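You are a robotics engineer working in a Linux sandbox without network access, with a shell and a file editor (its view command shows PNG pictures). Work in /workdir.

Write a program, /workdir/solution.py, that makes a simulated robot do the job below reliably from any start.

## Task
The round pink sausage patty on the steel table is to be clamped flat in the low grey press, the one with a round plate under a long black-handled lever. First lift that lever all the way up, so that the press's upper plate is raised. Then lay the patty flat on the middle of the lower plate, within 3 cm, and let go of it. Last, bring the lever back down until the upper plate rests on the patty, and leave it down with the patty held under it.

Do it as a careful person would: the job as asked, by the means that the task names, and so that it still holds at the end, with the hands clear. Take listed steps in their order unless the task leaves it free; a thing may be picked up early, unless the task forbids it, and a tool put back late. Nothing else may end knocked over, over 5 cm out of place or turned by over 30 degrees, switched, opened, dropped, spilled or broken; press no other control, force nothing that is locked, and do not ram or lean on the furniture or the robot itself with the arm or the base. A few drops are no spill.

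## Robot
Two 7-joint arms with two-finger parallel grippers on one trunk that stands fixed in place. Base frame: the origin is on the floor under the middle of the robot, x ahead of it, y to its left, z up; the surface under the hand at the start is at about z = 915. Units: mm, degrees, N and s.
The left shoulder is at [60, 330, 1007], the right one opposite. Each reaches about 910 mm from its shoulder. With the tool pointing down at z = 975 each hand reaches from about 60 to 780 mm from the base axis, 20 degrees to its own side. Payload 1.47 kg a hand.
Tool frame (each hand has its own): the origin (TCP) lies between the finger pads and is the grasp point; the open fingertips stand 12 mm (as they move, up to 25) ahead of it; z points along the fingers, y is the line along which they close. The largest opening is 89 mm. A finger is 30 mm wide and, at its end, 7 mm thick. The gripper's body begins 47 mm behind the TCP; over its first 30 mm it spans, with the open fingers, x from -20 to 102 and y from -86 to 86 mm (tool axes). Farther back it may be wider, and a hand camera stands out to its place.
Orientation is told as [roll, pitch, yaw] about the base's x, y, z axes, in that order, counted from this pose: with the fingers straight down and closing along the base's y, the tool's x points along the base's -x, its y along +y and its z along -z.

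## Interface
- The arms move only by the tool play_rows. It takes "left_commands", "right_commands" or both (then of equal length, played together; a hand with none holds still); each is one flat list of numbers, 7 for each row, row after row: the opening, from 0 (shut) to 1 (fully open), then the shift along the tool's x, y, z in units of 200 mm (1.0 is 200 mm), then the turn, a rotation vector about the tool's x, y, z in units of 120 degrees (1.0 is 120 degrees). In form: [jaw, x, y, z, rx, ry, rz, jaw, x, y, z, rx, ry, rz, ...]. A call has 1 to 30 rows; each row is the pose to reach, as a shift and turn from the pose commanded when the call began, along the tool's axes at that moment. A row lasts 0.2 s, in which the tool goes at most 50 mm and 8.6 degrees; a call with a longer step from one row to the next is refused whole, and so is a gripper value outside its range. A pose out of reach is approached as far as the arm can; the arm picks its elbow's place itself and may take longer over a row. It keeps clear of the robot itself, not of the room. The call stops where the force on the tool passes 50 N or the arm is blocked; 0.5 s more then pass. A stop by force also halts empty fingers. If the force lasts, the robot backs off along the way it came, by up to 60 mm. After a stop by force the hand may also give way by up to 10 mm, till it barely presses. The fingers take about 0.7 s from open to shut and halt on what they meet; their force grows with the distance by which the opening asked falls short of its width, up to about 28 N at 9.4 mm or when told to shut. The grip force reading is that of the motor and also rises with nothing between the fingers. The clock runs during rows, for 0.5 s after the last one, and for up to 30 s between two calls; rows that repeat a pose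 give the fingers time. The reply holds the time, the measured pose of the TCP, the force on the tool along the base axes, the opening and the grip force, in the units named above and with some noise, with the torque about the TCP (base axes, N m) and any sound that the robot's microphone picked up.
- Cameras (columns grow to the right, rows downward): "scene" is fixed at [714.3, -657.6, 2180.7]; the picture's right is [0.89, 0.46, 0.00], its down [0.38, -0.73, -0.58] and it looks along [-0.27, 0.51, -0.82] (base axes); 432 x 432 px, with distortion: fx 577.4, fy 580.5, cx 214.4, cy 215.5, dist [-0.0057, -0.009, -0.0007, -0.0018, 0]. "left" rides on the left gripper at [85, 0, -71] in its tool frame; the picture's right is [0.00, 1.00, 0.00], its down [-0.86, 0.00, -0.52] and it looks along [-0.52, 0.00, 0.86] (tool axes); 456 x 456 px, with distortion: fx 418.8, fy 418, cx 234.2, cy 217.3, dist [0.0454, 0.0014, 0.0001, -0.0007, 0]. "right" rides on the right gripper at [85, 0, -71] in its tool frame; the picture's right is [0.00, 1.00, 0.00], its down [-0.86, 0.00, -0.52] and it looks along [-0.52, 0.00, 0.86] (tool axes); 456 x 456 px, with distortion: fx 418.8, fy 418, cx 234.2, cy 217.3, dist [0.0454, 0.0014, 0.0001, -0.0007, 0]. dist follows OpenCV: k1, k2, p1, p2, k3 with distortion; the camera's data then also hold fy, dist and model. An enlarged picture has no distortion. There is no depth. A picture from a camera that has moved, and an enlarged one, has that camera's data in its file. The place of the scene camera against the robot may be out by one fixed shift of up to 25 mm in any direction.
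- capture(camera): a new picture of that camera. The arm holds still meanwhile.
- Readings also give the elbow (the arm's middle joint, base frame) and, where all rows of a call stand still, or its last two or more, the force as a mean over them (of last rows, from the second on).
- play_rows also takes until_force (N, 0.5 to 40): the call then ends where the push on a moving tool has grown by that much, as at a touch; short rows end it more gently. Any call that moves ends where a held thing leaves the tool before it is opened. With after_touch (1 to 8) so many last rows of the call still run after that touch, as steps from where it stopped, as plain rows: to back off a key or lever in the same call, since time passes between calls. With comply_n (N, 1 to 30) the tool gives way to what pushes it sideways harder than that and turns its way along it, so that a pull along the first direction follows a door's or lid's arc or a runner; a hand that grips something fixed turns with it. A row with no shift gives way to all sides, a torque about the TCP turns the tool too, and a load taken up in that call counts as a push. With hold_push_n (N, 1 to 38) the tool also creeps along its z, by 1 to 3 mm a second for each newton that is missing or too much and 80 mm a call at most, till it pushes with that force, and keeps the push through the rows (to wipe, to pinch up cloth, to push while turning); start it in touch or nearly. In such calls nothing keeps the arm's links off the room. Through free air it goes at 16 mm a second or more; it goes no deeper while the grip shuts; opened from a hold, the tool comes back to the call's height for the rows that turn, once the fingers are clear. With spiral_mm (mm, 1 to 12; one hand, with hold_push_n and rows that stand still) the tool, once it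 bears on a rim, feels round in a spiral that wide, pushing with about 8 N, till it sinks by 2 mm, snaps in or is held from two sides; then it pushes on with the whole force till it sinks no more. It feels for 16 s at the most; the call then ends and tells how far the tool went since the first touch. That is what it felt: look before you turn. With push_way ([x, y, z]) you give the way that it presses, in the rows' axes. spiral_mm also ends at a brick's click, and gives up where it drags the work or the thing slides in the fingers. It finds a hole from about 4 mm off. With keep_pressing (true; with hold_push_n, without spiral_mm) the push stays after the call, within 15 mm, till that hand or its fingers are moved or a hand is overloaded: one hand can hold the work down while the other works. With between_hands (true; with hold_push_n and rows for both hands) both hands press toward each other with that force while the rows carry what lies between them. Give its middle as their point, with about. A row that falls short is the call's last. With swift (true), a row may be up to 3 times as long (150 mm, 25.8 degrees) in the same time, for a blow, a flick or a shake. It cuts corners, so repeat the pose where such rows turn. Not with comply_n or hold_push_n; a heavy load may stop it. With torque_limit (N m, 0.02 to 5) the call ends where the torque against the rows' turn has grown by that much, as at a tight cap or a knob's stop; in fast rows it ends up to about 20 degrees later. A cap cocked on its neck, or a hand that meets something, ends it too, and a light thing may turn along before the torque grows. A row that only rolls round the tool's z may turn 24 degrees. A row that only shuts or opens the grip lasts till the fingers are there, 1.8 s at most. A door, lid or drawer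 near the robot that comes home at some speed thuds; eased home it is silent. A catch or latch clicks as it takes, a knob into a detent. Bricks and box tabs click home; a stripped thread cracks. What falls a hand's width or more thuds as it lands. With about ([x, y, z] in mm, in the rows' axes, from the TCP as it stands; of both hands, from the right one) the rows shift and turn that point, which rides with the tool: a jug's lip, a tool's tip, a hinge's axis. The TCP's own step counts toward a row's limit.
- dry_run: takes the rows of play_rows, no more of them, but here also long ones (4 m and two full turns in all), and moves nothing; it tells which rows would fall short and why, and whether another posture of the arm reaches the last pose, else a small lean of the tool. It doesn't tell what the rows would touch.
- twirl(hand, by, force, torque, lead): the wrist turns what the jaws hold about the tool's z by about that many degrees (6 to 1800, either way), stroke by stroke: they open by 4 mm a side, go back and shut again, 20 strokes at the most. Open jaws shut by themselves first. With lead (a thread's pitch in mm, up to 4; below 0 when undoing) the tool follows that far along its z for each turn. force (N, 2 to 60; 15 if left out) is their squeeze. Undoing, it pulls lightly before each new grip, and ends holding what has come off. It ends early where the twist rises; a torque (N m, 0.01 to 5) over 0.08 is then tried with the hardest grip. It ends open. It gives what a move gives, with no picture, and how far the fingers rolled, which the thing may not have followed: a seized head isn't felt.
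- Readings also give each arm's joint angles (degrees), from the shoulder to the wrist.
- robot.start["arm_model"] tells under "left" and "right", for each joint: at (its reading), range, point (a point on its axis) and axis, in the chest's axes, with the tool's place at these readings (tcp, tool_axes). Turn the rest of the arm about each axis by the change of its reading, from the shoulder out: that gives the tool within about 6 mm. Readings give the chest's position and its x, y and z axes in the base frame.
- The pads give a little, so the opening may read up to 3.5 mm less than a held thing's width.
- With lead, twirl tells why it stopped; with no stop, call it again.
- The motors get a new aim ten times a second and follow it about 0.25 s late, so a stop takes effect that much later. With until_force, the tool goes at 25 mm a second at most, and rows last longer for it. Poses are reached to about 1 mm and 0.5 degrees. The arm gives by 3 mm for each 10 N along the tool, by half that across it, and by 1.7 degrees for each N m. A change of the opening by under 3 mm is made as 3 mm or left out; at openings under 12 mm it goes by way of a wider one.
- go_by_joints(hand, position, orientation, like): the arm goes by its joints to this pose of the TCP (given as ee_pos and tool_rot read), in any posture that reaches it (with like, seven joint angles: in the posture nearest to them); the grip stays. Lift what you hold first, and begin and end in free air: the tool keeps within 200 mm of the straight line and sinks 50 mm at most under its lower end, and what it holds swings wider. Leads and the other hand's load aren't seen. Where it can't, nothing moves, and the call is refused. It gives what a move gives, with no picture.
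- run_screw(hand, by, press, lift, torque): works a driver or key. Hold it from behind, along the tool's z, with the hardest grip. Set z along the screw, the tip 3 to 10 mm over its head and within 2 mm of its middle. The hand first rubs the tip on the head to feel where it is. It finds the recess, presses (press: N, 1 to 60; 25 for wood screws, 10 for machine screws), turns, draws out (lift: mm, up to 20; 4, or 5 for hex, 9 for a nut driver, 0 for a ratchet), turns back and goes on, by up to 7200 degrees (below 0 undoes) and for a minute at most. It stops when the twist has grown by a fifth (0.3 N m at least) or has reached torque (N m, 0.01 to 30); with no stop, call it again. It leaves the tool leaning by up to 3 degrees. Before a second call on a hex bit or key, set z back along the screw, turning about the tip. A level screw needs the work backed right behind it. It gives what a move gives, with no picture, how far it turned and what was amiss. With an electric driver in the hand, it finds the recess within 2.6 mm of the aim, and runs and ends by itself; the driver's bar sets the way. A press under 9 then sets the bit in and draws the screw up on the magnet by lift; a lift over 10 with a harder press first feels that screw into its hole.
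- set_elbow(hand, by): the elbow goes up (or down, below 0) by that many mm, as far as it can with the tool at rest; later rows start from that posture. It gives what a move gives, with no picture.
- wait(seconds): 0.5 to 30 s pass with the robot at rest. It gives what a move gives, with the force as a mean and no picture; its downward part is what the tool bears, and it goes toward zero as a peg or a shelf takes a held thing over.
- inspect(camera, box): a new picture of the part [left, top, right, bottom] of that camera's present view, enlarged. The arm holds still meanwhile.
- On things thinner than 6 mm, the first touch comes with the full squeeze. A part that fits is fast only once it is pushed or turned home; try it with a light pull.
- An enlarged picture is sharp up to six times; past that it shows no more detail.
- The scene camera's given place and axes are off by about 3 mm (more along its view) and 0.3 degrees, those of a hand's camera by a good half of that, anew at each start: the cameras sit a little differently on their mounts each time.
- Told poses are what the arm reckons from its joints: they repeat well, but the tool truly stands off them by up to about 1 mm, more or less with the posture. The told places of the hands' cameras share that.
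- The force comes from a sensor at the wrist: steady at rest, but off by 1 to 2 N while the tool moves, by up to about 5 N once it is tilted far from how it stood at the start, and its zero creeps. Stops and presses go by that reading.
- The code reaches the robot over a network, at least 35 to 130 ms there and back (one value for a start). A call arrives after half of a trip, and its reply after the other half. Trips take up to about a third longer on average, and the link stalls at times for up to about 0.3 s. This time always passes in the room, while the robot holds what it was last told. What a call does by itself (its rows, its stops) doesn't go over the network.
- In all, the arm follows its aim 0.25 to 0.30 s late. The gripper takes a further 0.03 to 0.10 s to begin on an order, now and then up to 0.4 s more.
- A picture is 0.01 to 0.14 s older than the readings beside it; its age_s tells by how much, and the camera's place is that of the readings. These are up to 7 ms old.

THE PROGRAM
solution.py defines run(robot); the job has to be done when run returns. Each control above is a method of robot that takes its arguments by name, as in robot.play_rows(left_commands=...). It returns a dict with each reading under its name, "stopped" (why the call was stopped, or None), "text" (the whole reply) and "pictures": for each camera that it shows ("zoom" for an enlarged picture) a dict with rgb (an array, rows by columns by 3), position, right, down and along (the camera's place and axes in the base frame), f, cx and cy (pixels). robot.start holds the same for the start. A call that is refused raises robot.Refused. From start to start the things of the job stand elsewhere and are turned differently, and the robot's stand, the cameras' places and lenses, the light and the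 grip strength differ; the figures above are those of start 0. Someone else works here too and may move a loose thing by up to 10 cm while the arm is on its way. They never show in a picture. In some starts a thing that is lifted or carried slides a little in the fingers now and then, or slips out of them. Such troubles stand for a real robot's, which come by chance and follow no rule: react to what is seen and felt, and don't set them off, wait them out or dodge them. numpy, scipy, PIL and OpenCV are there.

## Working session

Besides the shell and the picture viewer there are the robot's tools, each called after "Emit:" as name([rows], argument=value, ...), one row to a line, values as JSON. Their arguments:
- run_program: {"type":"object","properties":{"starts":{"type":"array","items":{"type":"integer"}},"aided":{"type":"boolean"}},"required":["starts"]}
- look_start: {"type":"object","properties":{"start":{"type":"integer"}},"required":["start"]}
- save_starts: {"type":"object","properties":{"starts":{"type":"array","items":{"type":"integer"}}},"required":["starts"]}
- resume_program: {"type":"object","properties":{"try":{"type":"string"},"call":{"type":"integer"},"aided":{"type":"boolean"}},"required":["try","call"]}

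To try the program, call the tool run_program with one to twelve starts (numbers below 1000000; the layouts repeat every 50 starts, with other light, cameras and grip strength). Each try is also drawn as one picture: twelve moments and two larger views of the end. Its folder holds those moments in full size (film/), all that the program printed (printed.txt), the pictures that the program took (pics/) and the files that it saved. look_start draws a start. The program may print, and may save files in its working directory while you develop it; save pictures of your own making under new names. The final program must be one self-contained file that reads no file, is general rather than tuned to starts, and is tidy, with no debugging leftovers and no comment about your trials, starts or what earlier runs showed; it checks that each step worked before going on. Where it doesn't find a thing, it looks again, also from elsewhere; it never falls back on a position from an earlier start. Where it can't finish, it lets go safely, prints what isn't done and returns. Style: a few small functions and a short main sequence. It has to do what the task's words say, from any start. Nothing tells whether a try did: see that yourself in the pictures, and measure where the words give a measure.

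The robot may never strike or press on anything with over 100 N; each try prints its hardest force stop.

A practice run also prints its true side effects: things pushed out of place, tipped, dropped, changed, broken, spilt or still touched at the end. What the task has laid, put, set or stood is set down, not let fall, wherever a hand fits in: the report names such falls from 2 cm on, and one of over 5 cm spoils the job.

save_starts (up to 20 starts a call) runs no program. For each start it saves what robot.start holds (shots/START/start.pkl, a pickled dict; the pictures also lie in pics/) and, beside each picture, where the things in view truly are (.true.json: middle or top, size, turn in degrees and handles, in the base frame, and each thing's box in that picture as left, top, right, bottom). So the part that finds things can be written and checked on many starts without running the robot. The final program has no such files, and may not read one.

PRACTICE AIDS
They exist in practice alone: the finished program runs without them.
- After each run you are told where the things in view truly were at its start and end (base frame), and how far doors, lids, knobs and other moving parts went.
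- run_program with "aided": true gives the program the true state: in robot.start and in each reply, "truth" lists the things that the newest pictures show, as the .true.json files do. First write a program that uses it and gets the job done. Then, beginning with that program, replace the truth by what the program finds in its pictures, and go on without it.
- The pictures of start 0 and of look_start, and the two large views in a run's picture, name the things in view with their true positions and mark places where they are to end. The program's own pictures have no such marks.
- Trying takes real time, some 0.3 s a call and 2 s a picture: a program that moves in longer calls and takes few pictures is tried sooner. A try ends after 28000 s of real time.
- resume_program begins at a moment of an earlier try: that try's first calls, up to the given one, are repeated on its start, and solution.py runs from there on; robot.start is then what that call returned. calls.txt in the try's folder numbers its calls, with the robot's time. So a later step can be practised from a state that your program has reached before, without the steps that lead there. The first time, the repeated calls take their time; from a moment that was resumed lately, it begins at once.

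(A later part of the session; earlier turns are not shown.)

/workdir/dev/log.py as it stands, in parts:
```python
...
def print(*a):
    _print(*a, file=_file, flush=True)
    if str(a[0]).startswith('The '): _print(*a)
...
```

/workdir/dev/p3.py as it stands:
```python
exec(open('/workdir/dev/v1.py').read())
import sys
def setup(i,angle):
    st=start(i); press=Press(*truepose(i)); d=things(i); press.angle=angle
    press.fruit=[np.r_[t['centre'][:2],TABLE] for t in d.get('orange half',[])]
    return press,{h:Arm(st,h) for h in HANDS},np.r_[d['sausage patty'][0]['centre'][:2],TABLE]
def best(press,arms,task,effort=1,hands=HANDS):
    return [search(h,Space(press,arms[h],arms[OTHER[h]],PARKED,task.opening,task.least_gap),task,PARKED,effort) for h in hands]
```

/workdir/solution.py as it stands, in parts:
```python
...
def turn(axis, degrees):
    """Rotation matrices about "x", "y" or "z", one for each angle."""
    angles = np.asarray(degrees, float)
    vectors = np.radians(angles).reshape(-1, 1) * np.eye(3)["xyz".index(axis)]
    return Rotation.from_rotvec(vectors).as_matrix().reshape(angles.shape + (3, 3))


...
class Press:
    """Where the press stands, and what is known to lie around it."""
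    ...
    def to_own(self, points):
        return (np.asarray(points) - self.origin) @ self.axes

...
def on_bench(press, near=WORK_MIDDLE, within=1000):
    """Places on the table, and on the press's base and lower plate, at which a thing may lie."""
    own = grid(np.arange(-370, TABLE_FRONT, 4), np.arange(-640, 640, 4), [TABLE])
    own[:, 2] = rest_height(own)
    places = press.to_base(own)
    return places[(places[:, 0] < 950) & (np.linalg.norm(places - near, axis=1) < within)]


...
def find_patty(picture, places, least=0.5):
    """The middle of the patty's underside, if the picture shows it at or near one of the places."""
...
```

```bash
cd /workdir && sed -n 850,1249p solution.py
```

```text
        """Open the fingers and draw them back along their own length, dodging what they catch on."""
        self.grip(hand, opening)
        end, axes = self.way_back(press, hand)
        for _ in range(6):
            if self.follow(hand, end, axes, 15, until_force=10):
                return
            aside = 5 * axes[:, 1] * np.sign(self.read(hand, "force") @ axes[:, 1])
            self.follow(hand, self.pose(hand)[0] + aside, axes, 5, until_force=10)
            end += aside
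        raise Trouble(f"the {hand} hand could not be drawn back")

    def go(self, hand, q):
        """One short move by the joints; True unless it is refused or stopped."""
        place, axes, _ = self.arms[hand].pose(q[None])
        orientation = Rotation.from_matrix(axes[0] @ TOOL_DOWN).as_euler("xyz", degrees=True)
        try:
            self.readings = self.robot.go_by_joints(hand=hand, position=place[0].tolist(),
                                                    orientation=orientation.tolist(), like=q.tolist())
        except self.robot.Refused:
            return False
        return not self.readings["stopped"]

    def travel(self, press, hand, goal):
        """Take the empty hand to a posture, by a route that keeps clear of everything known."""
        for attempt in range(5):
            q = self.read(hand, "joint angles")
            if np.abs(q - goal).max() < 1:
                return
            other_q = self.read(OTHER[hand], "joint angles")
            space = self.space(press, hand, self.jaw[hand], 35 + press.doubt, other_q)
            corners = joint_route(space, q, goal, straight=attempt == 0)
            if corners is not None and all(self.go(hand, stop) for stop in split_route(space.arm, corners)):
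                return
        raise Trouble(f"the {hand} arm found no free way")

    def park(self, press, hands=HANDS):
        for hand in hands:
            if np.abs(self.read(hand, "joint angles") - PARKED).max() > 10:
                self.travel(press, hand, PARKED)

    def plan(self, press, task, efforts=EFFORTS, hands=HANDS):
        """The best plan that any of the hands has for a task, or None."""
        plans = []
        for effort, enough in efforts:
            plans += [search(hand, self.space(press, hand, task.opening, task.least_gap), task,
                             self.read(hand, "joint angles"), effort) for hand in hands]
            best = max(plans, key=lambda plan: plan.score)
            if best.room > enough:
                break
        return best if best.room > LEAST_ROOM else None

    def take_up(self, press, plan):
        """Go to the first pose of a plan, with the other arm out of the way."""
        self.park(press, [OTHER[plan.hand]])
        self.grip(plan.hand, plan.opening)
        self.travel(press, plan.hand, plan.q)

    def refit(self, press, plan, task):
        """A plan fitted to a task, or None if that leaves too little room from the posture that the arm has taken."""
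        space = self.space(press, plan.hand, plan.opening)
        ways = screen(space, task.ways(plan.choice[None]))
        room = rate(space, ways, self.read(plan.hand, "joint angles")[None], 10)[0][0]
        return plan._replace(places=ways.places[0]) if room > min(0.35, plan.room / 3) else None


# ---------------------------------------------------------------- the job

def look_at(body, press, place):
    """A hand camera's picture of a place, or None where no hand gets there."""
    plan = body.plan(press, view_task(press, place))
    if plan is None:
        return None
    body.take_up(press, plan)
    return body.picture(plan.hand)


def press_pictures(body):
    """Pictures in which to search for the press: as the robot stands, then with the arms drawn back."""
    yield body.picture("scene")
    yield from (body.picture(hand) for hand in HANDS)
    body.park(Press(5000, 0, 0))
    yield body.picture("scene")
    yield from (body.picture(hand) for hand in HANDS)


def measure_press(body, rough):
    """The press as a hand's camera shows it from nearby, or None if it isn't where it seemed to be."""
    rough.doubt = 25
    for along in (150, 90, 200):
        picture = look_at(body, rough, rough.to_base(on_lever(0, along)))
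        press = picture and fit_press(picture, rough.stand + rng.uniform(-1, 1, (12000, 3)) * [45, 45, 6])
        if press is not None:
            note_fruit(picture, press)
            return press
    return None


def survey(body, press):
    """Correct the scene camera's place by the measured press, and note the loose things that it shows."""
    body.park(press)
    picture = body.picture("scene")
    from_afar = fit_press(picture, press.stand + rng.uniform(-1, 1, (8000, 3)) * [45, 45, 3])
    if from_afar is not None:
        body.scene_shift = press.to_base(PLATE) - from_afar.to_base(PLATE)
    picture["position"] += body.scene_shift
    note_fruit(picture, press)
    press.patty = find_patty(picture, on_bench(press))


def locate_press(body):
    """Find the press from afar and measure it from nearby."""
    for picture in press_pictures(body):
        rough = fit_press(picture, press_guesses(picture))
        press = rough and measure_press(body, rough)
        if press is not None:
            survey(body, press)
            return press
    raise Trouble("the press was not found")


def feel_lever(body, press, hand, way, idle_force=0):
    """The lever's angle and the torque with which it resists the finger that pushes its handle."""
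    place, axes = body.pose(hand)
    place, ahead = press.to_own(place) - HINGE, axes[:, 2] @ press.axes
    pad = place - ahead * place[1] / ahead[1]
    radius, slack = np.linalg.norm(pad), body.read(hand, "opening") / 2 - HANDLE_RADIUS
    lead = (radius - BAR_END) * np.sin(np.radians(HANDLE_BEND)) + way * slack
    force = (body.read(hand, "force") - idle_force) @ press.axes
    return np.degrees(np.arctan2(pad[2], pad[0]) - lead / radius), way * np.cross(pad, force)[1]


def seat_depth(body, press, hand):
    """How far the fingertips reach past the middle of the handle."""
    place, axes = body.pose(hand)
    across, _, ahead = press.axes[:, 1] @ axes
    return press.to_own(place)[1] * np.sign(ahead) + fingertip(JAW_CAGE) * abs(ahead) + 15 * abs(across)


def turn_hand(body, press, plan, told, start, end, push=0):
    """Move the hand along the handle's arc between two angles; gives the pose told last, or None if stopped.

    Pushing up (1) or down (-1) with a finger that slopes off the handle, it also leans toward the lever."""
    places, axes = (part[0] for part in cage_poses(press, plan.choice[None], np.linspace(start, end, 4)[1:]))
    ahead = axes[-1, :, 2] @ press.axes @ turn("y", -end - HANDLE_BEND)
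    slope = max(0, -push * ahead[2]) / ahead[1]
    places = places + LEAN_IN * slope * press.axes[:, 1]
    moved = body.follow(plan.hand, places, axes, 14, told, until_force=40)
    return (places[-1], axes[-1]) if moved else None


def swing_lever(body, press, plan, goal, most_lag=np.inf):
    """Swing the lever by its handle and ease off. It "bears" at the goal or "stalls" short of it.

    The swing "fails" where the handle slips away or the arm meets something. Where the handle
    works its way toward the fingertips, easing off on the way seats it anew."""
    way, idle_force = 1 if goal == LEVER_UP else -1, body.read(plan.hand, "force")
    aim, told, stops = press.angle, None, 0
    for _ in range(70):
        step = np.clip(way * (goal - press.angle) - 3, 0.6, 9)
        told = turn_hand(body, press, plan, told, aim, aim + way * step, way)
        angle, torque = feel_lever(body, press, plan.hand, way, idle_force)
        gain = way * (angle - press.angle)
        swinging = told and gain > 5
        if body.has_bumped() or (swinging and torque < LEAST_FRICTION):
            return "fails"
        if swinging:
            press.friction = torque
        press.angle, left, excess = angle, way * (goal - angle), torque - press.friction
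        aim, stops = (aim + way * step, stops) if told else (angle, stops + 1)
        bears = left < 1.5 and excess > BEARING_TORQUE if told else left < 0
        if bears or excess > 3 * BEARING_TORQUE or left < -5 or step - gain > most_lag or stops > 3:
            break
        if swinging and seat_depth(body, press, plan.hand) < 9:
            aim, told = angle, turn_hand(body, press, plan, told, aim, angle)
    turn_hand(body, press, plan, told, aim, press.angle)
    return "bears" if bears else "stalls"


def take_lever(body, plan):
    """Bring the fingers round the lever and leave them loosely closed; True if it was felt between them."""
    if not body.follow(plan.hand, plan.places[[NEAR, GRASP]], plan.axes[[NEAR, GRASP]], 20, until_force=8):
        return False
    body.grip(plan.hand, HANDLE_RADIUS)
    felt = body.holds(plan.hand, 4)
    body.grip(plan.hand, JAW_CAGE)
    return felt


def swing_together(body, press, plan, helper):
    """Raise the lever with both hands, a short step of each in turn, and ease both off."""
    poses = list(zip(helper.places, helper.axes))
    aim, told = press.angle, None
    for k, goal in enumerate(press.angle + np.linspace(0.1, 1, 10) * SHARED_SWING, GRASP):
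        if not body.follow(helper.hand, *poses[k + 1], 14, poses[k], until_force=40):
            break
        aim, told = goal, turn_hand(body, press, plan, told, aim, goal, 1)
        if told is None:
            break
    else:
        body.follow(helper.hand, *poses[RELEASE - 1], 14, poses[RELEASE])
    press.angle = feel_lever(body, press, plan.hand, 1)[0]
    turn_hand(body, press, plan, told, aim if told else press.angle, press.angle)


def lend_hand(body, press, plan):
    """Where the other hand can get at the bar, let it help a stalled arm part of the way up."""
    hand, held = OTHER[plan.hand], body.read(plan.hand, "joint angles")
    helper = body.plan(press, helper_task(press, plan), hands=[hand])
    if helper and body.space(press, hand, JAW_BAR, other_q=held).arm_room(helper.q[None]) > LEAST_ROOM:
        body.grip(hand, JAW_BAR)
        body.travel(press, hand, helper.q)
        if take_lever(body, helper):
            swing_together(body, press, plan, helper)
        body.let_go(press, hand, JAW_BAR)
        body.park(press, [hand])


def work_lever(body, press, goal):
    """Take the handle between the fingers, swing the lever till it bears, and let go; True if it did."""
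    task = lever_task(press, goal)
    plan = body.plan(press, task)
    if plan is None:
        raise Trouble("no hand can reach the lever")
    body.take_up(press, plan)
    if body.refit(press, plan, task) is None:
        body.park(press)
        return False
    outcome = take_lever(body, plan) and swing_lever(body, press, plan, goal, 6.5)
    if outcome == "stalls":
        if press.angle + SHARED_SWING < goal:
            lend_hand(body, press, plan)
        outcome = swing_lever(body, press, plan, goal)
    body.let_go(press, plan.hand, JAW_CLEAR)
    body.park(press)
    return outcome == "bears"


def set_lever(body, press, goal):
    """Bring the lever to its goal, and see that it stays there."""
    for _ in range(6):
        done = work_lever(body, press, goal)
        seen = lever_angle(body.picture("scene"), press)
        if done and (seen is None or abs(seen - press.angle) < 12):
            return
        if seen is not None:
            press.angle = seen
    raise Trouble(f"the lever stands at about {press.angle:.0f} degrees, not at {goal:.0f}")


def seek_patty(body, press, hint, misses):
    """Look for the patty with the scene camera, then with the hands' cameras: at the hint, then all over."""
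    body.park(press)
    picture = body.picture("scene")
    note_fruit(picture, press)
    patty = find_patty(picture, apart_from(on_bench(press), misses, 30))
    for spot in [hint, *press.to_base(LOOKOUTS)]:
        if patty is None:
            picture = look_at(body, press, spot)
            patty = picture and find_patty(picture, on_bench(press), 0.6)
    if patty is None:
        raise Trouble("it was not found")
    return patty


def plan_move(body, press, patty):
    """The patty's next move: onto the plate or, where that is tight, to a spot from which it is easier."""
    plate = press.to_base(PLATE)
    plan = body.plan(press, carry_task(press, patty, plate))
    move, room = Move(carry_task, plate, plan), plan.room if plan else 0
    detours = [(carry_task, spot, plate, 0.7) for spot in apart_from(press.to_base(RELAYS), [patty, *press.fruit], 80)]
    detours += [(slide_task, spot, spot, 0.35) for spot in slide_spots(press, patty)[:8]]
    for task, spot, onward_goal, enough in detours:
        if room < enough + 0.4 * (move.task is slide_task):
            first = body.plan(press, task(press, patty, spot), EFFORTS[:2])
            onward = first and body.plan(press, carry_task(press, spot, onward_goal), EFFORTS[:2])
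            if onward and min(first.room, onward.room) - 0.1 > room:
                move, room = Move(task, spot, first), min(first.room, onward.room) - 0.1
    return move


def home_in(body, press, move, patty):
    """Fit the plan to the patty as the hand sees it, come nearer, and see that it is still there; else None."""
    plan, hand = move.plan, move.plan.hand
    body.take_up(press, plan)
    picture = body.picture(hand)
    note_fruit(picture, press)
    seen = find_patty(picture, on_bench(press, patty, 200))
    if seen is None or np.linalg.norm(seen - patty) > 20:
        return None
    plan = body.refit(press, plan, move.task(press, seen, move.goal))
    if plan is None:
        return None
    if body.follow(hand, plan.places[:GRASP], plan.axes[:GRASP], 15, until_force=8):
        again = find_patty(body.picture(hand), on_bench(press, seen, 200))
        if again is not None and (np.abs((again - seen) @ plan.axes[GRASP]) < [10, 3, 10]).all():
            return plan
    body.follow(hand, plan.places[HOVER], plan.axes[HOVER], 15)
    return None


def ease_down(body, hand, place, axes):
    """Move the last stretch slowly, and stop at a touch; True if that was at the place."""
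    for _ in range(2):
        body.follow(hand, place, axes, 2, until_force=4)
        if np.linalg.norm(body.pose(hand)[0] - place) < 5:
            return True
    return False


def lift_patty(body, plan):
    """Close the fingers lightly on the patty and lift; True if it came along."""
    hand = plan.hand
    return (any(body.grip(hand, opening) > opening + 1.3 for opening in (JAW_PATTY, JAW_PATTY - 3.1))
            and body.follow(hand, plan.places[LIFTED], plan.axes[LIFTED], 8) and body.holds(hand))


def carry_patty(body, plan, goal):
    """Carry the held patty over the goal and lower it; if the way is barred, lower it where it is."""
    hand, places, axes = plan.hand, plan.places, plan.axes
    if body.follow(hand, places[LIFTED + 2:OVER + 1:2], axes[LIFTED + 2:OVER + 1:2], 24):
        end = places[RELEASE] - 2 * UP
    else:
        end = np.r_[body.pose(hand)[0][:2], places[RELEASE, 2] - goal[2] + TABLE]
    if body.holds(hand):
        ease_down(body, hand, end, body.pose(hand)[1])


def slide_patty(body, plan):
    """Bear lightly on the patty that the fingertips touch, and draw it along."""
    shift = body.pose(plan.hand)[0] - UP - plan.places[GRASP]
    body.follow(plan.hand, plan.places[[GRASP, RELEASE]] + shift, plan.axes[[GRASP, RELEASE]], 5, until_force=8)


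def move_patty(body, press, patty):
    """Move the patty toward the plate once. Gives where it was looked for afterwards, and where it showed."""
    move = plan_move(body, press, patty)
    if move.plan is None:
        return patty, None
    hand, plan = move.plan.hand, home_in(body, press, move, patty)
    if plan is not None:
        down = ease_down(body, hand, plan.places[GRASP], plan.axes[GRASP])
        if move.task is slide_task:
            slide_patty(body, plan)
        elif down and lift_patty(body, plan):
            carry_patty(body, plan, move.goal)
        else:
            press.vain_pinches.append((patty, plan.axes[GRASP, :, 1]))
        patty = np.r_[body.pose(hand)[0][:2], TABLE]
        body.let_go(press, hand, plan.opening)
    return patty, find_patty(body.picture(hand), on_bench(press, patty, 200))


def lay_patty(body, press):
    """Get the patty onto the middle of the lower plate, and see it lying there."""
    plate, patty, misses = press.to_base(PLATE), None, []
    hint, press.patty = plate if press.patty is None else press.patty, None
    for _ in range(25):
        if patty is None:
            patty = seek_patty(body, press, hint, misses)
        if np.linalg.norm(patty - plate) < NEAR_ENOUGH:
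            return
        hint, patty = move_patty(body, press, patty)
        if patty is None:
            misses.append(hint)
        if len(misses) > 7:
            break
    raise Trouble("it could not be brought onto the plate")


def is_clamped(body, press):
    """The lever came to bear before the plates met, and the patty doesn't show beside them."""
    plate = press.to_base(PLATE)
    press.patty = find_patty(body.picture("scene"), apart_from(on_bench(press, plate, 140), [plate], 30), 0.6)
    return press.patty is None and press.angle > LEVER_EMPTY + 0.5


def stand_down(body, press):
    """Let go of what a hand still holds, and take the arms away as far as they can go."""
    for hand in HANDS:
        with suppress(Trouble, body.robot.Refused):
            if body.jaw[hand] <= JAW_CAGE or body.holds(hand):
                body.let_go(press, hand, JAW_CLEAR if body.jaw[hand] < JAW_CLEAR else JAW_OPEN)
            body.park(press, [hand])


def run(robot):
    body, press = Body(robot), None
    try:
        press = locate_press(body)
        for _ in range(3):
            set_lever(body, press, LEVER_UP)
            lay_patty(body, press)
            set_lever(body, press, LEVER_ON_PATTY)
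            if is_clamped(body, press):
                return
        raise Trouble("it did not stay under the upper plate")
    except (Trouble, robot.Refused) as trouble:
        print("The patty is not clamped in the press:", trouble)
        if press is not None:
            stand_down(body, press)
```

Emit:
run_program(starts=[803,806,810,815,821,827,834,842,849,923,930,957])

```text
start 803: the program ran to its end; ended at 302 s after 195 calls; force stops 0; side effects: none; picture: runs/049_start803/film.png
truly, at the start (base frame, mm): tortilla press lever middle [435.0, -21.0, 978.0], turned to 95.0 degrees (shut 0.0, open 102.0); sausage patty middle [403.0, 116.0, 921.0], turned -78.0 degrees; tortilla press plate top [519.0, -12.0, 930.0], turned -84.0 degrees; citrus press lever middle [588.0, 416.0, 1294.0], turned to -0.0 degrees (shut 0.0, open 110.0); can opener head middle [586.0, -348.0, 1147.0], slid to 0.0 (shut 0.0, open 85.0); can opener crank middle [587.0, -402.0, 1274.0], turned to 0.0 degrees (shut 0.0, open 360.0); orange half middle [472.0, 257.0, 933.0], turned -84.0 degrees; orange half middle [504.0, 174.0, 933.0], turned -84.0 degrees; juice glass middle [323.0, 561.0, 958.0], turned -84.0 degrees
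truly, at the end (base frame, mm): tortilla press lever middle [435.0, -21.0, 964.0], turned to 99.7 degrees (shut 0.0, open 102.0); sausage patty middle [519.0, -16.0, 936.0], turned -141.0 degrees; tortilla press plate top [519.0, -12.0, 930.0], turned -84.0 degrees
truly, parts that move: tortilla press lever turns from 0 (shut) to 102 (open) degrees: 95 at the start, -0 to 100.3 on the way, 99.7 at the end; citrus press lever turns from 0 (shut) to 110 (open) degrees: -0 at the start, -0 to -0 on the way, -0 at the end; can opener head slides from 0 (shut) to 85 (open) mm: 0 at the start, 0 to 0 on the way, 0 at the end; can opener crank turns from 0 (shut) to 360 (open) degrees: 0 at the start, 0 to 0 on the way, 0 at the end; rolling pin drawer slides from 0 (shut) to 338 (open) mm: 0 at the start, 0 to 0 on the way, 0 at the end

start 806: the program ran to its end; ended at 267 s after 175 calls; force stops 0; side effects: none; picture: runs/049_start806/film.png
truly, at the start (base frame, mm): tortilla press lever middle [448.0, -28.0, 978.0], turned to 95.0 degrees (shut 0.0, open 102.0); sausage patty middle [546.0, 101.0, 921.0], turned -130.0 degrees; tortilla press plate top [532.0, -24.0, 930.0], turned -87.0 degrees; can opener head middle [584.0, -361.0, 1147.0], slid to 0.0 (shut 0.0, open 85.0); orange half middle [383.0, 298.0, 933.0], turned -87.0 degrees; citrus press lever middle [619.0, 402.0, 1294.0], turned to -0.0 degrees (shut 0.0, open 110.0); orange half middle [411.0, 213.0, 933.0], turned -87.0 degrees; juice glass middle [361.0, 558.0, 958.0], turned -87.0 degrees
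truly, at the end (base frame, mm): tortilla press lever middle [447.0, -28.0, 966.0], turned to 99.2 degrees (shut 0.0, open 102.0); sausage patty middle [532.0, -24.0, 936.0], turned -72.0 degrees; tortilla press plate top [532.0, -24.0, 930.0], turned -87.0 degrees
truly, parts that move: tortilla press lever turns from 0 (shut) to 102 (open) degrees: 95 at the start, -0 to 100.1 on the way, 99.2 at the end; can opener head slides from 0 (shut) to 85 (open) mm: 0 at the start, 0 to 0 on the way, 0 at the end; citrus press lever turns from 0 (shut) to 110 (open) degrees: -0 at the start, -0 to -0 on the way, -0 at the end; rolling pin drawer slides from 0 (shut) to 338 (open) mm: 0 at the start, 0 to 0 on the way, 0 at the end; scoop drawer slides from 0 (shut) to 338 (open) mm: 0 at the start, 0 to 0 on the way, 0 at the end

start 810: the program ran to its end; ended at 257 s after 169 calls; force stops 0; side effects: none; picture: runs/049_start810/film.png
truly, at the start (base frame, mm): tortilla press lever middle [432.0, -97.0, 978.0], turned to 95.0 degrees (shut 0.0, open 102.0); sausage patty middle [592.0, 142.0, 921.0], turned -122.0 degrees; tortilla press plate top [515.0, -105.0, 930.0], turned -96.0 degrees; orange half middle [362.0, 184.0, 933.0], turned -96.0 degrees; juice glass middle [434.0, 496.0, 958.0], turned -96.0 degrees; citrus press lever middle [666.0, 302.0, 1294.0], turned to -0.0 degrees (shut 0.0, open 110.0); orange half middle [377.0, 96.0, 933.0], turned -96.0 degrees; can opener crank middle [507.0, -500.0, 1274.0], turned to 0.0 degrees (shut 0.0, open 360.0); can opener head middle [516.0, -447.0, 1147.0], slid to 0.0 (shut 0.0, open 85.0)
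truly, at the end (base frame, mm): tortilla press lever middle [431.0, -97.0, 965.0], turned to 99.5 degrees (shut 0.0, open 102.0); sausage patty middle [518.0, -103.0, 936.0], turned -164.0 degrees; tortilla press plate top [515.0, -105.0, 930.0], turned -96.0 degrees
truly, parts that move: tortilla press lever turns from 0 (shut) to 102 (open) degrees: 95 at the start, -0 to 100.2 on the way, 99.5 at the end; citrus press lever turns from 0 (shut) to 110 (open) degrees: -0 at the start, -0 to -0 on the way, -0 at the end; can opener crank turns from 0 (shut) to 360 (open) degrees: 0 at the start, 0 to 0 on the way, 0 at the end; can opener head slides from 0 (shut) to 85 (open) mm: 0 at the start, 0 to 0 on the way, 0 at the end; rolling pin drawer slides from 0 (shut) to 338 (open) mm: 0 at the start, 0 to 0 on the way, 0 at the end; scoop drawer slides from 0 (shut) to 338 (open) mm: 0 at the start, 0 to 0 on the way, 0 at the end

start 815: the program ran to its end; ended at 259 s after 172 calls; force stops 0; side effects: none; picture: runs/049_start815/film.png
truly, at the start (base frame, mm): tortilla press lever middle [415.0, -77.0, 978.0], turned to 95.0 degrees (shut 0.0, open 102.0); sausage patty middle [381.0, 225.0, 921.0], turned 20.0 degrees; tortilla press plate top [499.0, -76.0, 930.0], turned -89.0 degrees; can opener head middle [539.0, -415.0, 1147.0], slid to 0.0 (shut 0.0, open 85.0); citrus press lever middle [601.0, 346.0, 1294.0], turned to -0.0 degrees (shut 0.0, open 110.0); orange half middle [281.0, 194.0, 933.0], turned -89.0 degrees; juice glass middle [348.0, 512.0, 958.0], turned -89.0 degrees; orange half middle [306.0, 108.0, 933.0], turned -89.0 degrees
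truly, at the end (base frame, mm): tortilla press lever middle [414.0, -77.0, 966.0], turned to 99.3 degrees (shut 0.0, open 102.0); sausage patty middle [494.0, -75.0, 936.0], turned -49.0 degrees; tortilla press plate top [499.0, -76.0, 930.0], turned -89.0 degrees
truly, parts that move: tortilla press lever turns from 0 (shut) to 102 (open) degrees: 95 at the start, 0 to 100.2 on the way, 99.3 at the end; can opener head slides from 0 (shut) to 85 (open) mm: 0 at the start, 0 to 0 on the way, 0 at the end; citrus press lever turns from 0 (shut) to 110 (open) degrees: -0 at the start, -0 to -0 on the way, -0 at the end; rolling pin drawer slides from 0 (shut) to 338 (open) mm: 0 at the start, 0 to 0 on the way, 0 at the end

start 821: the program ran to its end; ended at 257 s after 160 calls; force stops 0; side effects: none; picture: runs/049_start821/film.png
truly, at the start (base frame, mm): tortilla press lever middle [463.0, -156.0, 978.0], turned to 95.0 degrees (shut 0.0, open 102.0); sausage patty middle [597.0, 32.0, 921.0], turned 163.0 degrees; tortilla press plate top [547.0, -150.0, 930.0], turned -86.0 degrees; juice glass middle [368.0, 429.0, 958.0], turned -86.0 degrees; citrus press lever middle [629.0, 276.0, 1294.0], turned to -0.0 degrees (shut 0.0, open 110.0); orange half middle [392.0, 192.0, 933.0], turned -86.0 degrees; orange half middle [421.0, 108.0, 933.0], turned -86.0 degrees
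truly, at the end (base frame, mm): tortilla press lever middle [462.0, -156.0, 966.0], turned to 99.3 degrees (shut 0.0, open 102.0); sausage patty middle [543.0, -148.0, 937.0], turned 128.0 degrees; tortilla press plate top [547.0, -150.0, 930.0], turned -86.0 degrees
truly, parts that move: tortilla press lever turns from 0 (shut) to 102 (open) degrees: 95 at the start, -0 to 100.1 on the way, 99.3 at the end; citrus press lever turns from 0 (shut) to 110 (open) degrees: -0 at the start, -0 to -0 on the way, -0 at the end; can opener crank turns from 0 (shut) to 360 (open) degrees: 0 at the start, 0 to 0 on the way, 0 at the end; can opener head slides from 0 (shut) to 85 (open) mm: 0 at the start, 0 to 0 on the way, 0 at the end; rolling pin drawer slides from 0 (shut) to 338 (open) mm: 0 at the start, 0 to 0 on the way, 0 at the end; scoop drawer slides from 0 (shut) to 338 (open) mm: 0 at the start, 0 to 0 on the way, 0 at the end

start 827: the program ran to its end; ended at 267 s after 174 calls; force stops 0; side effects: none; picture: runs/049_start827/film.png
truly, at the start (base frame, mm): tortilla press lever middle [452.0, -75.0, 978.0], turned to 95.0 degrees (shut 0.0, open 102.0); sausage patty middle [658.0, 108.0, 921.0], turned 31.0 degrees; tortilla press plate top [536.0, -72.0, 930.0], turned -88.0 degrees; citrus press lever middle [630.0, 352.0, 1294.0], turned to -0.0 degrees (shut 0.0, open 110.0); can opener head middle [583.0, -411.0, 1147.0], slid to 0.0 (shut 0.0, open 85.0); can opener crank middle [580.0, -465.0, 1274.0], turned to 0.0 degrees (shut 0.0, open 360.0); orange half middle [487.0, 199.0, 933.0], turned -88.0 degrees; juice glass middle [373.0, 512.0, 958.0], turned -88.0 degrees; orange half middle [515.0, 114.0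, 933.0], turned -88.0 degrees
truly, at the end (base frame, mm): tortilla press lever middle [451.0, -75.0, 965.0], turned to 99.4 degrees (shut 0.0, open 102.0); sausage patty middle [535.0, -72.0, 936.0], turned 75.0 degrees; tortilla press plate top [536.0, -72.0, 930.0], turned -88.0 degrees
truly, parts that move: tortilla press lever turns from 0 (shut) to 102 (open) degrees: 95 at the start, -0 to 100 on the way, 99.4 at the end; citrus press lever turns from 0 (shut) to 110 (open) degrees: -0 at the start, -0 to -0 on the way, -0 at the end; can opener head slides from 0 (shut) to 85 (open) mm: 0 at the start, 0 to 0 on the way, 0 at the end; can opener crank turns from 0 (shut) to 360 (open) degrees: 0 at the start, 0 to 0 on the way, 0 at the end; rolling pin drawer slides from 0 (shut) to 338 (open) mm: 0 at the start, 0 to 0 on the way, 0 at the end

start 834: the program ran to its end; ended at 279 s after 171 calls; force stops 0; side effects: none; picture: runs/049_start834/film.png
truly, at the start (base frame, mm): tortilla press lever middle [449.0, 23.0, 978.0], turned to 95.0 degrees (shut 0.0, open 102.0); sausage patty middle [667.0, 166.0, 921.0], turned -120.0 degrees; tortilla press plate top [533.0, 25.0, 930.0], turned -88.0 degrees; can opener crank middle [574.0, -368.0, 1274.0], turned to 0.0 degrees (shut 0.0, open 360.0); can opener head middle [577.0, -314.0, 1147.0], slid to 0.0 (shut 0.0, open 85.0); citrus press lever middle [631.0, 448.0, 1294.0], turned to -0.0 degrees (shut 0.0, open 110.0); orange half middle [498.0, 297.0, 933.0], turned -88.0 degrees; orange half middle [524.0, 212.0, 933.0], turned -88.0 degrees; juice glass middle [376.0, 611.0, 958.0], turned -88.0 degrees
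truly, at the end (base frame, mm): tortilla press lever middle [448.0, 23.0, 965.0], turned to 99.5 degrees (shut 0.0, open 102.0); sausage patty middle [533.0, 24.0, 936.0], turned -34.0 degrees; tortilla press plate top [533.0, 25.0, 930.0], turned -88.0 degrees
truly, parts that move: tortilla press lever turns from 0 (shut) to 102 (open) degrees: 95 at the start, -0 to 100.1 on the way, 99.5 at the end; can opener crank turns from 0 (shut) to 360 (open) degrees: 0 at the start, 0 to 0 on the way, 0 at the end; can opener head slides from 0 (shut) to 85 (open) mm: 0 at the start, 0 to 0 on the way, 0 at the end; citrus press lever turns from 0 (shut) to 110 (open) degrees: -0 at the start, -0 to -0 on the way, -0 at the end; rolling pin drawer slides from 0 (shut) to 338 (open) mm: 0 at the start, 0 to 0 on the way, 0 at the end

start 842: the program ran to its end; ended at 263 s after 172 calls; force stops 0; side effects: none; picture: runs/049_start842/film.png
truly, at the start (base frame, mm): tortilla press lever middle [472.0, -99.0, 978.0], turned to 95.0 degrees (shut 0.0, open 102.0); sausage patty middle [623.0, 69.0, 921.0], turned -73.0 degrees; juice glass middle [443.0, 493.0, 958.0], turned -93.0 degrees; citrus press lever middle [685.0, 312.0, 1294.0], turned to -0.0 degrees (shut 0.0, open 110.0); orange half middle [435.0, 145.0, 933.0], turned -93.0 degrees; orange half middle [455.0, 58.0, 933.0], turned -93.0 degrees
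truly, at the end (base frame, mm): tortilla press lever middle [471.0, -99.0, 965.0], turned to 99.6 degrees (shut 0.0, open 102.0); sausage patty middle [558.0, -102.0, 936.0], turned -89.0 degrees; tortilla press plate top [556.0, -103.0, 930.0], turned -93.0 degrees
truly, parts that move: tortilla press lever turns from 0 (shut) to 102 (open) degrees: 95 at the start, 0 to 100.2 on the way, 99.6 at the end; citrus press lever turns from 0 (shut) to 110 (open) degrees: -0 at the start, -0 to -0 on the way, -0 at the end; rolling pin drawer slides from 0 (shut) to 338 (open) mm: 0 at the start, 0 to 0 on the way, 0 at the end; scoop drawer slides from 0 (shut) to 338 (open) mm: 0 at the start, 0 to 0 on the way, 0 at the end

start 849: the program ran to its end; ended at 269 s after 170 calls; force stops 0; side effects: none; picture: runs/049_start849/film.png
truly, at the start (base frame, mm): tortilla press lever middle [404.0, -103.0, 978.0], turned to 95.0 degrees (shut 0.0, open 102.0); sausage patty middle [350.0, -42.0, 921.0], turned 96.0 degrees; tortilla press plate top [488.0, -103.0, 930.0], turned -90.0 degrees; citrus press lever middle [601.0, 316.0, 1294.0], turned to -0.0 degrees (shut 0.0, open 110.0); juice glass middle [353.0, 488.0, 958.0], turned -90.0 degrees; orange half middle [392.0, 170.0, 933.0], turned -90.0 degrees; orange half middle [416.0, 84.0, 933.0], turned -90.0 degrees; can opener head middle [520.0, -444.0, 1147.0], slid to 0.0 (shut 0.0, open 85.0)
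truly, at the end (base frame, mm): tortilla press lever middle [404.0, -103.0, 966.0], turned to 99.2 degrees (shut 0.0, open 102.0); sausage patty middle [491.0, -102.0, 936.0], turned 125.0 degrees; tortilla press plate top [488.0, -103.0, 930.0], turned -90.0 degrees
truly, parts that move: tortilla press lever turns from 0 (shut) to 102 (open) degrees: 95 at the start, -0 to 100.1 on the way, 99.2 at the end; citrus press lever turns from 0 (shut) to 110 (open) degrees: -0 at the start, -0 to -0 on the way, -0 at the end; can opener head slides from 0 (shut) to 85 (open) mm: 0 at the start, 0 to 0 on the way, 0 at the end; rolling pin drawer slides from 0 (shut) to 338 (open) mm: 0 at the start, 0 to 0 on the way, 0 at the end

start 923: the program ran to its end; ended at 347 s after 197 calls; force stops 0; side effects: none; picture: runs/049_start923/film.png
truly, at the start (base frame, mm): tortilla press lever middle [750.0, 225.0, 978.0], turned to 95.0 degrees (shut 0.0, open 102.0); sausage patty middle [507.0, -190.0, 921.0], turned 40.0 degrees; tortilla press plate top [667.0, 219.0, 930.0], turned 94.0 degrees; citrus press lever middle [584.0, -207.0, 1294.0], turned to -0.0 degrees (shut 0.0, open 110.0); blender plug middle [298.0, -506.0, 990.0], turned 94.0 degrees; blender jug middle [496.0, -548.0, 1168.0], turned 94.0 degrees; blender cord middle [354.0, -532.0, 928.0]; blender middle [497.0, -573.0, 990.0], turned 94.0 degrees; blender speed dial middle [590.0, -567.0, 1000.0], turned to 0.0 degrees (shut 0.0, open 120.0); dough ball middle [360.0, -1.0, 939.0], turned 94.0 degrees; dough ball middle [350.0, 159.0, 939.0], turned 94.0 degrees
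truly, at the end (base frame, mm): tortilla press lever middle [751.0, 225.0, 965.0], turned to 99.3 degrees (shut 0.0, open 102.0); sausage patty middle [665.0, 217.0, 936.0], turned 25.0 degrees; tortilla press plate top [667.0, 219.0, 930.0], turned 94.0 degrees
truly, parts that move: tortilla press lever turns from 0 (shut) to 102 (open) degrees: 95 at the start, -0 to 100 on the way, 99.3 at the end; citrus press lever turns from 0 (shut) to 110 (open) degrees: -0 at the start, -0 to -0 on the way, -0 at the end; blender speed dial turns from 0 (shut) to 120 (open) degrees: 0 at the start, 0 to 0 on the way, 0 at the end; can opener head slides from 0 (shut) to 85 (open) mm: 0 at the start, 0 to 0 on the way, 0 at the end; can opener crank turns from 0 (shut) to 360 (open) degrees: 0 at the start, 0 to 0 on the way, 0 at the end; rolling pin drawer slides from 0 (shut) to 338 (open) mm: 0 at the start, 0 to 0 on the way, 0 at the end; scoop drawer slides from 0 (shut) to 338 (open) mm: 0 at the start, 0 to 0 on the way, 0 at the end

start 930: the program ran to its end; ended at 419 s after 230 calls; force stops 0; side effects: none; picture: runs/049_start930/film.png
truly, at the start (base frame, mm): tortilla press lever middle [735.0, 227.0, 978.0], turned to 95.0 degrees (shut 0.0, open 102.0); sausage patty middle [436.0, -147.0, 921.0], turned 104.0 degrees; tortilla press plate top [652.0, 218.0, 930.0], turned 96.0 degrees; citrus press lever middle [587.0, -211.0, 1294.0], turned to -0.0 degrees (shut 0.0, open 110.0); blender plug middle [314.0, -522.0, 990.0], turned 96.0 degrees; blender jug middle [514.0, -556.0, 1168.0], turned 96.0 degrees; blender lid middle [517.0, -581.0, 1277.0], turned 96.0 degrees; blender cord middle [371.0, -546.0, 928.0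]; blender middle [517.0, -581.0, 990.0], turned 96.0 degrees; dough ball middle [355.0, -15.0, 939.0], turned 96.0 degrees; blender speed dial middle [609.0, -571.0, 1000.0], turned to 0.0 degrees (shut 0.0, open 120.0); dough ball middle [338.0, 144.0, 939.0], turned 96.0 degrees
truly, at the end (base frame, mm): tortilla press lever middle [736.0, 227.0, 966.0], turned to 99.2 degrees (shut 0.0, open 102.0); sausage patty middle [653.0, 217.0, 936.0], turned -156.0 degrees; tortilla press plate top [652.0, 218.0, 930.0], turned 96.0 degrees
truly, parts that move: tortilla press lever turns from 0 (shut) to 102 (open) degrees: 95 at the start, -0 to 100.1 on the way, 99.2 at the end; citrus press lever turns from 0 (shut) to 110 (open) degrees: -0 at the start, -0 to -0 on the way, -0 at the end; blender speed dial turns from 0 (shut) to 120 (open) degrees: 0 at the start, 0 to 0 on the way, 0 at the end

start 957: the program ran to its end; ended at 360 s after 192 calls; force stops 0; side effects: none; picture: runs/049_start957/film.png
truly, at the start (base frame, mm): tortilla press lever middle [770.0, 58.0, 978.0], turned to 95.0 degrees (shut 0.0, open 102.0); sausage patty middle [507.0, -333.0, 921.0], turned 130.0 degrees; tortilla press plate top [686.0, 62.0, 930.0], turned 88.0 degrees; citrus press lever middle [558.0, -353.0, 1294.0], turned to -0.0 degrees (shut 0.0, open 110.0); dough ball middle [358.0, -124.0, 939.0], turned 88.0 degrees; blender plug middle [241.0, -620.0, 990.0], turned 88.0 degrees; blender jug middle [434.0, -683.0, 1168.0], turned 88.0 degrees; blender lid middle [432.0, -708.0, 1277.0], turned 88.0 degrees; dough ball middle [361.0, -44.0, 939.0], turned 88.0 degrees; small cookie sheet middle [361.0, -44.0, 927.0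], turned 88.0 degrees; blender cord middle [294.0, -651.0, 928.0]
truly, at the end (base frame, mm): tortilla press lever middle [771.0, 58.0, 965.0], turned to 99.4 degrees (shut 0.0, open 102.0); sausage patty middle [701.0, 63.0, 936.0], turned -149.0 degrees; tortilla press plate top [686.0, 62.0, 930.0], turned 88.0 degrees
truly, parts that move: tortilla press lever turns from 0 (shut) to 102 (open) degrees: 95 at the start, -0 to 100.1 on the way, 99.4 at the end; citrus press lever turns from 0 (shut) to 110 (open) degrees: -0 at the start, -0 to -0 on the way, -0 at the end; can opener head slides from 0 (shut) to 85 (open) mm: 0 at the start, 0 to 0 on the way, 0 at the end; can opener crank turns from 0 (shut) to 360 (open) degrees: 0 at the start, 0 to 0 on the way, 0 at the end; scoop drawer slides from 0 (shut) to 338 (open) mm: 0 at the start, 0 to 0 on the way, 0 at the end; blender speed dial turns from 0 (shut) to 120 (open) degrees: 0 at the start, 0 to 0 on the way, 0 at the end
```

View /workdir/runs/049_start803/film.png

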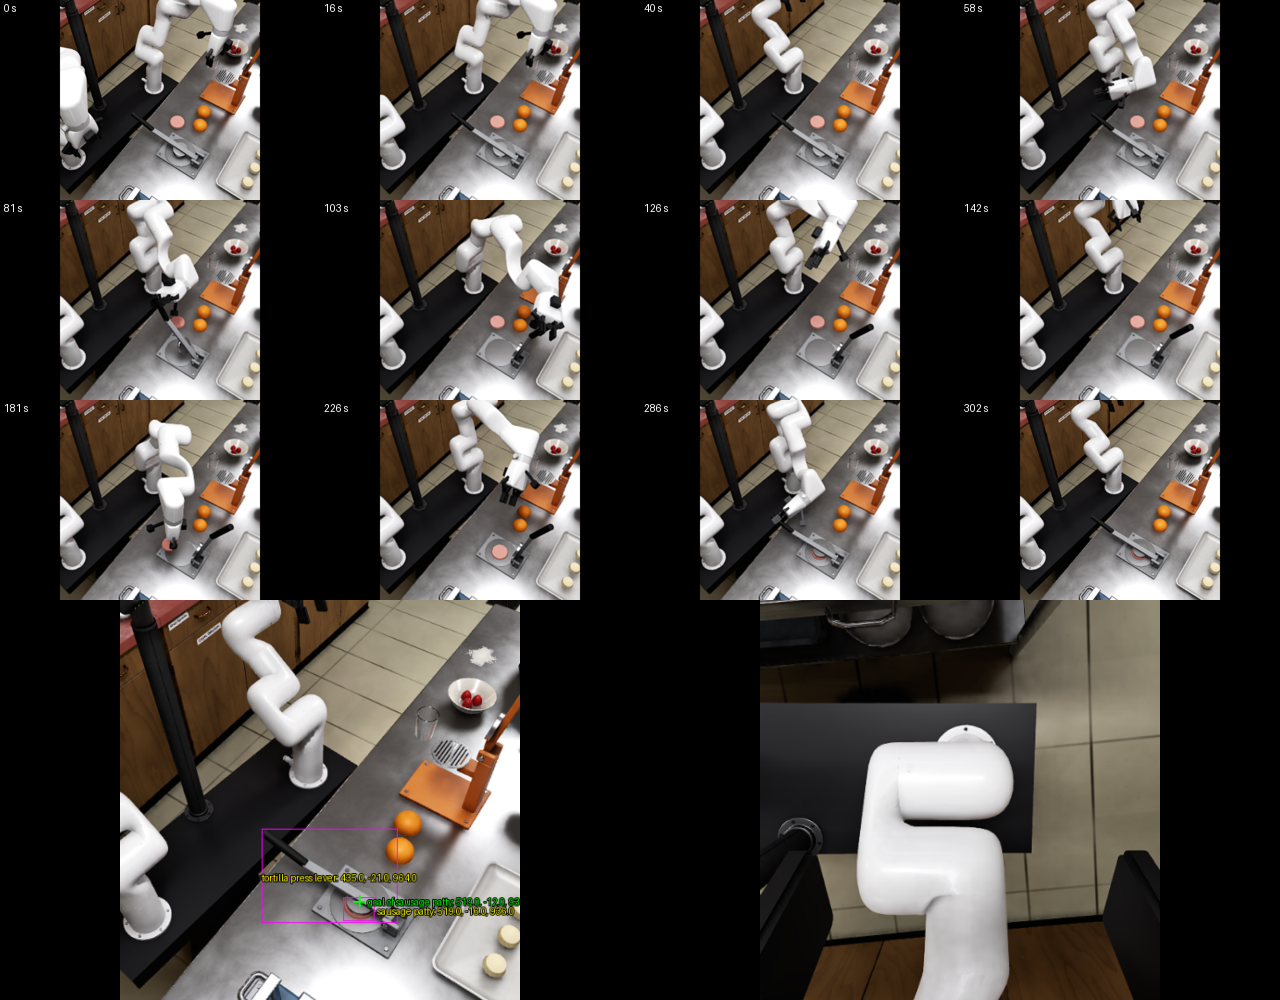

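```bash
cd /workdir && sed -n 1,40p dev/i7.py; for d in runs/049_*; do echo "$d: $(ls $d/pics/*.png | sed 's/.*\///; s/.png//' | tr '\n' ' ') | printed: $(cat $d/printed.txt | head -3)"; done
```

```text
exec(open("p3.py").read())
import glob,json
from PIL import Image
from multiprocessing import Pool
def load(f):
    p=json.load(open(f[:-4]+'.json')); p={k:(np.array(v,float) if isinstance(v,list) else v) for k,v in p.items()}
    p['rgb']=np.array(Image.open(f).convert('RGB')); return p
def one(f):
    i=int(f.split('start')[1].split('/')[0]); press,arms,_=setup(i%50,5); true=list(press.fruit); press.fruit=[]
    try: p=load(f); note_fruit(p,press)
    except Exception as e: return []
    out=[]
    for place in press.fruit:
        px=project(p,place+12*UP+np.r_[ring(12,8),ring(22,12)]); c=np.median([sample(p['rgb'][...,k].astype(float),px) for k in range(3)],1)
        out.append((f[14:],place,min([np.linalg.norm(place-t) for t in true]+[999]),len(true),c))
    return out
if __name__=='__main__':
    fs=[f for f in sorted(glob.glob('/workdir/runs/0[234]*/pics/*.png')) if int(f[14:17])>=27 and f[14:17]!='045']
    print(len(fs))
    with Pool() as P: rows=sum(P.map(one,fs,8),[])
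    pickle.dump(rows,open('i7.pkl','wb'))
runs/049_start803: 000_left 000_right 000_scene 001_scene 028_left 039_scene 113_scene 114_scene 127_left 129_left 131_left 136_left 138_left 147_left 151_left 154_left 163_left 230_scene 231_scene  | printed: 
runs/049_start806: 000_left 000_right 000_scene 001_scene 030_right 051_scene 115_scene 116_scene 129_right 131_right 141_right 207_scene 208_scene  | printed: 
runs/049_start810: 000_left 000_right 000_scene 001_scene 024_right 040_scene 102_scene 103_scene 119_left 122_left 131_left 201_scene 202_scene  | printed: 
runs/049_start815: 000_left 000_right 000_scene 001_scene 030_right 047_scene 110_scene 111_scene 125_left 127_left 137_left 204_scene 205_scene  | printed: 
runs/049_start821: 000_left 000_right 000_scene 001_scene 029_right 043_scene 106_scene 107_scene 115_right 118_right 127_right 191_scene 192_scene  | printed: 
runs/049_start827: 000_left 000_right 000_scene 001_scene 029_right 041_scene 108_scene 109_scene 128_left 131_left 140_left 206_scene 207_scene  | printed: 
runs/049_start834: 000_left 000_right 000_scene 001_scene 034_left 045_scene 112_scene 113_scene 122_left 125_left 127_left 132_left 134_left 144_left 204_scene 205_scene  | printed: 
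runs/049_start842: 000_left 000_right 000_scene 001_scene 027_right 040_scene 103_scene 104_scene 120_left 123_left 133_left 203_scene 204_scene  | printed: 
runs/049_start849: 000_left 000_right 000_scene 001_scene 027_right 045_scene 110_scene 111_scene 127_left 129_left 139_left 202_scene 203_scene  | printed: 
runs/049_start923: 000_left 000_right 000_scene 001_scene 032_left 041_scene 111_scene 112_scene 127_left 129_left 138_left 146_left 148_left 158_left 229_scene 230_scene  | printed: 
runs/049_start930: 000_left 000_right 000_scene 001_scene 033_left 041_scene 108_scene 109_scene 132_right 134_right 136_right 158_right 160_right 171_right 194_left 196_left 205_left 265_scene 266_scene  | printed: 
runs/049_start957: 000_left 000_right 000_scene 001_scene 032_left 041_scene 118_scene 119_scene 130_right 133_right 142_right 222_scene 223_scene  | printed: 
```

```bash
cd /workdir && cat > dev/k1.py <<'EOF'
import sys,glob,json,re
sys.path.insert(0,'/workdir')
from solution import *
from PIL import Image, ImageDraw
def load(f):
    p=json.load(open(f[:-4]+'.json')); p={k:(np.array(v,float) if isinstance(v,list) else v) for k,v in p.items()}
    p['rgb']=np.array(Image.open(f).convert('RGB')); return p
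T={803:(519,-12,-84),834:(533,25,-88),923:(667,219,94),930:(652,218,96)}
rows=[]
for s,(x,y,t) in T.items():
    yaw=t-90; o=np.array([x,y,0])-turn('z',yaw)@[80,0,0]; press=Press(o[0],o[1],yaw)
    ims=[]
    for f in sorted(glob.glob(f'/workdir/runs/049_start{s}/pics/*.png'))[7:-2]:
        p=load(f); pl=find_patty(p,on_bench(press))
        print(s,f.split('/')[-1],None if pl is None else (pl.round(),'own',press.to_own(pl).round()))
        im=Image.fromarray(p['rgb']).resize((190,190)); ImageDraw.Draw(im).text((2,2),f'{s} '+f.split('/')[-1],fill=(0,255,0)); ims.append(im)
    rows.append(ims)
W=Image.new('RGB',(1900,190*len(rows)))
for j,r in enumerate(rows):
    for i,im in enumerate(r): W.paste(im,(190*i,190*j))
W.save('/workdir/dev/k1.png')
EOF
python dev/k1.py; sed -n 100,140p runs/049_start803/calls.txt
```

```text
803 114_scene.png (array([402.,  97., 915.]), 'own', array([ 185., -120.,  915.]))
803 127_left.png (array([403., 114., 915.]), 'own', array([ 182., -138.,  915.]))
803 129_left.png (array([399., 175., 915.]), 'own', array([ 180., -199.,  915.]))
803 131_left.png (array([400., 183., 915.]), 'own', array([ 178., -206.,  915.]))
803 136_left.png (array([399., 182., 915.]), 'own', array([ 179., -206.,  915.]))
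803 138_left.png (array([399., 182., 915.]), 'own', array([ 179., -205.,  915.]))
803 147_left.png (array([456., -15., 930.]), 'own', array([143.,  -4., 930.]))
803 151_left.png (array([456., -14., 930.]), 'own', array([143.,  -5., 930.]))
803 154_left.png (array([456., -14., 930.]), 'own', array([143.,  -5., 930.]))
803 163_left.png (array([518., -16., 930.]), 'own', array([ 81.,   3., 930.]))
834 113_scene.png (array([651., 176., 915.]), 'own', array([ -43., -146.,  915.]))
834 122_left.png (array([668., 166., 915.]), 'own', array([ -59., -136.,  915.]))
834 125_left.png (array([654., 221., 915.]), 'own', array([ -48., -192.,  915.]))
834 127_left.png (array([653., 222., 915.]), 'own', array([ -47., -192.,  915.]))
834 132_left.png (array([652., 223., 915.]), 'own', array([ -46., -194.,  915.]))
834 134_left.png (array([654., 223., 915.]), 'own', array([ -47., -194.,  915.]))
834 144_left.png (array([533.,  27., 930.]), 'own', array([ 80.,  -2., 930.]))
923 112_scene.png (array([ 492., -183.,  915.]), 'own', array([-123., -389.,  915.]))
923 127_left.png (array([ 507., -193.,  915.]), 'own', array([-109., -400.,  915.]))
923 129_left.png (array([ 506., -192.,  915.]), 'own', array([-109., -399.,  915.]))
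923 138_left.png (array([502., 380., 915.]), 'own', array([-74., 172., 915.]))
923 146_left.png (array([502., 381., 915.]), 'own', array([-73., 173., 915.]))
923 148_left.png (array([502., 382., 915.]), 'own', array([-73., 174., 915.]))
923 158_left.png (array([665., 215., 930.]), 'own', array([ 78.,  -4., 930.]))
930 109_scene.png (array([ 424., -134.,  915.]), 'own', array([-184., -326.,  915.]))
930 132_right.png (array([ 434., -148.,  915.]), 'own', array([-175., -341.,  915.]))
930 134_right.png (array([ 498., -120.,  915.]), 'own', array([-108., -320.,  915.]))
930 136_right.png (array([ 499., -119.,  915.]), 'own', array([-108., -319.,  915.]))
930 158_right.png (array([ 498., -121.,  915.]), 'own', array([-108., -321.,  915.]))
930 160_right.png (array([ 498., -120.,  915.]), 'own', array([-108., -320.,  915.]))
930 171_right.png (array([491., 371., 915.]), 'own', array([-64., 170., 915.]))
930 194_left.png (array([488., 373., 915.]), 'own', array([-67., 171., 915.]))
930 196_left.png (array([488., 372., 915.]), 'own', array([-66., 171., 915.]))
930 205_left.png (array([654., 218., 930.]), 'own', array([ 82.,  -0., 930.]))
100 147.3 s go_by_joints
101 148.3 s go_by_joints
102 149.2 s go_by_joints
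103 149.3 s capture
104 152.5 s play_rows
105 152.6 s capture
106 154.2 s play_rows
107 154.3 s capture
108 158.9 s go_by_joints
109 159.8 s go_by_joints
110 160.7 s go_by_joints
111 160.8 s capture
112 163.9 s play_rows
113 164.0 s capture
114 168.3 s play_rows
115 169.7 s play_rows
116 171.1 s play_rows
117 175.3 s play_rows
118 176.9 s play_rows
119 180.9 s play_rows
120 181.0 s capture
121 185.8 s go_by_joints
122 186.7 s go_by_joints
123 187.6 s go_by_joints
124 187.7 s capture
125 190.8 s play_rows
126 190.8 s capture
127 195.1 s play_rows
128 196.5 s play_rows
129 197.5 s play_rows
130 201.1 s play_rows
131 203.2 s play_rows
132 204.6 s play_rows
133 208.6 s play_rows
134 208.7 s capture
135 211.7 s play_rows
136 213.7 s go_by_joints
137 214.7 s go_by_joints
138 215.6 s go_by_joints
139 216.6 s go_by_joints
140 217.6 s go_by_joints
```

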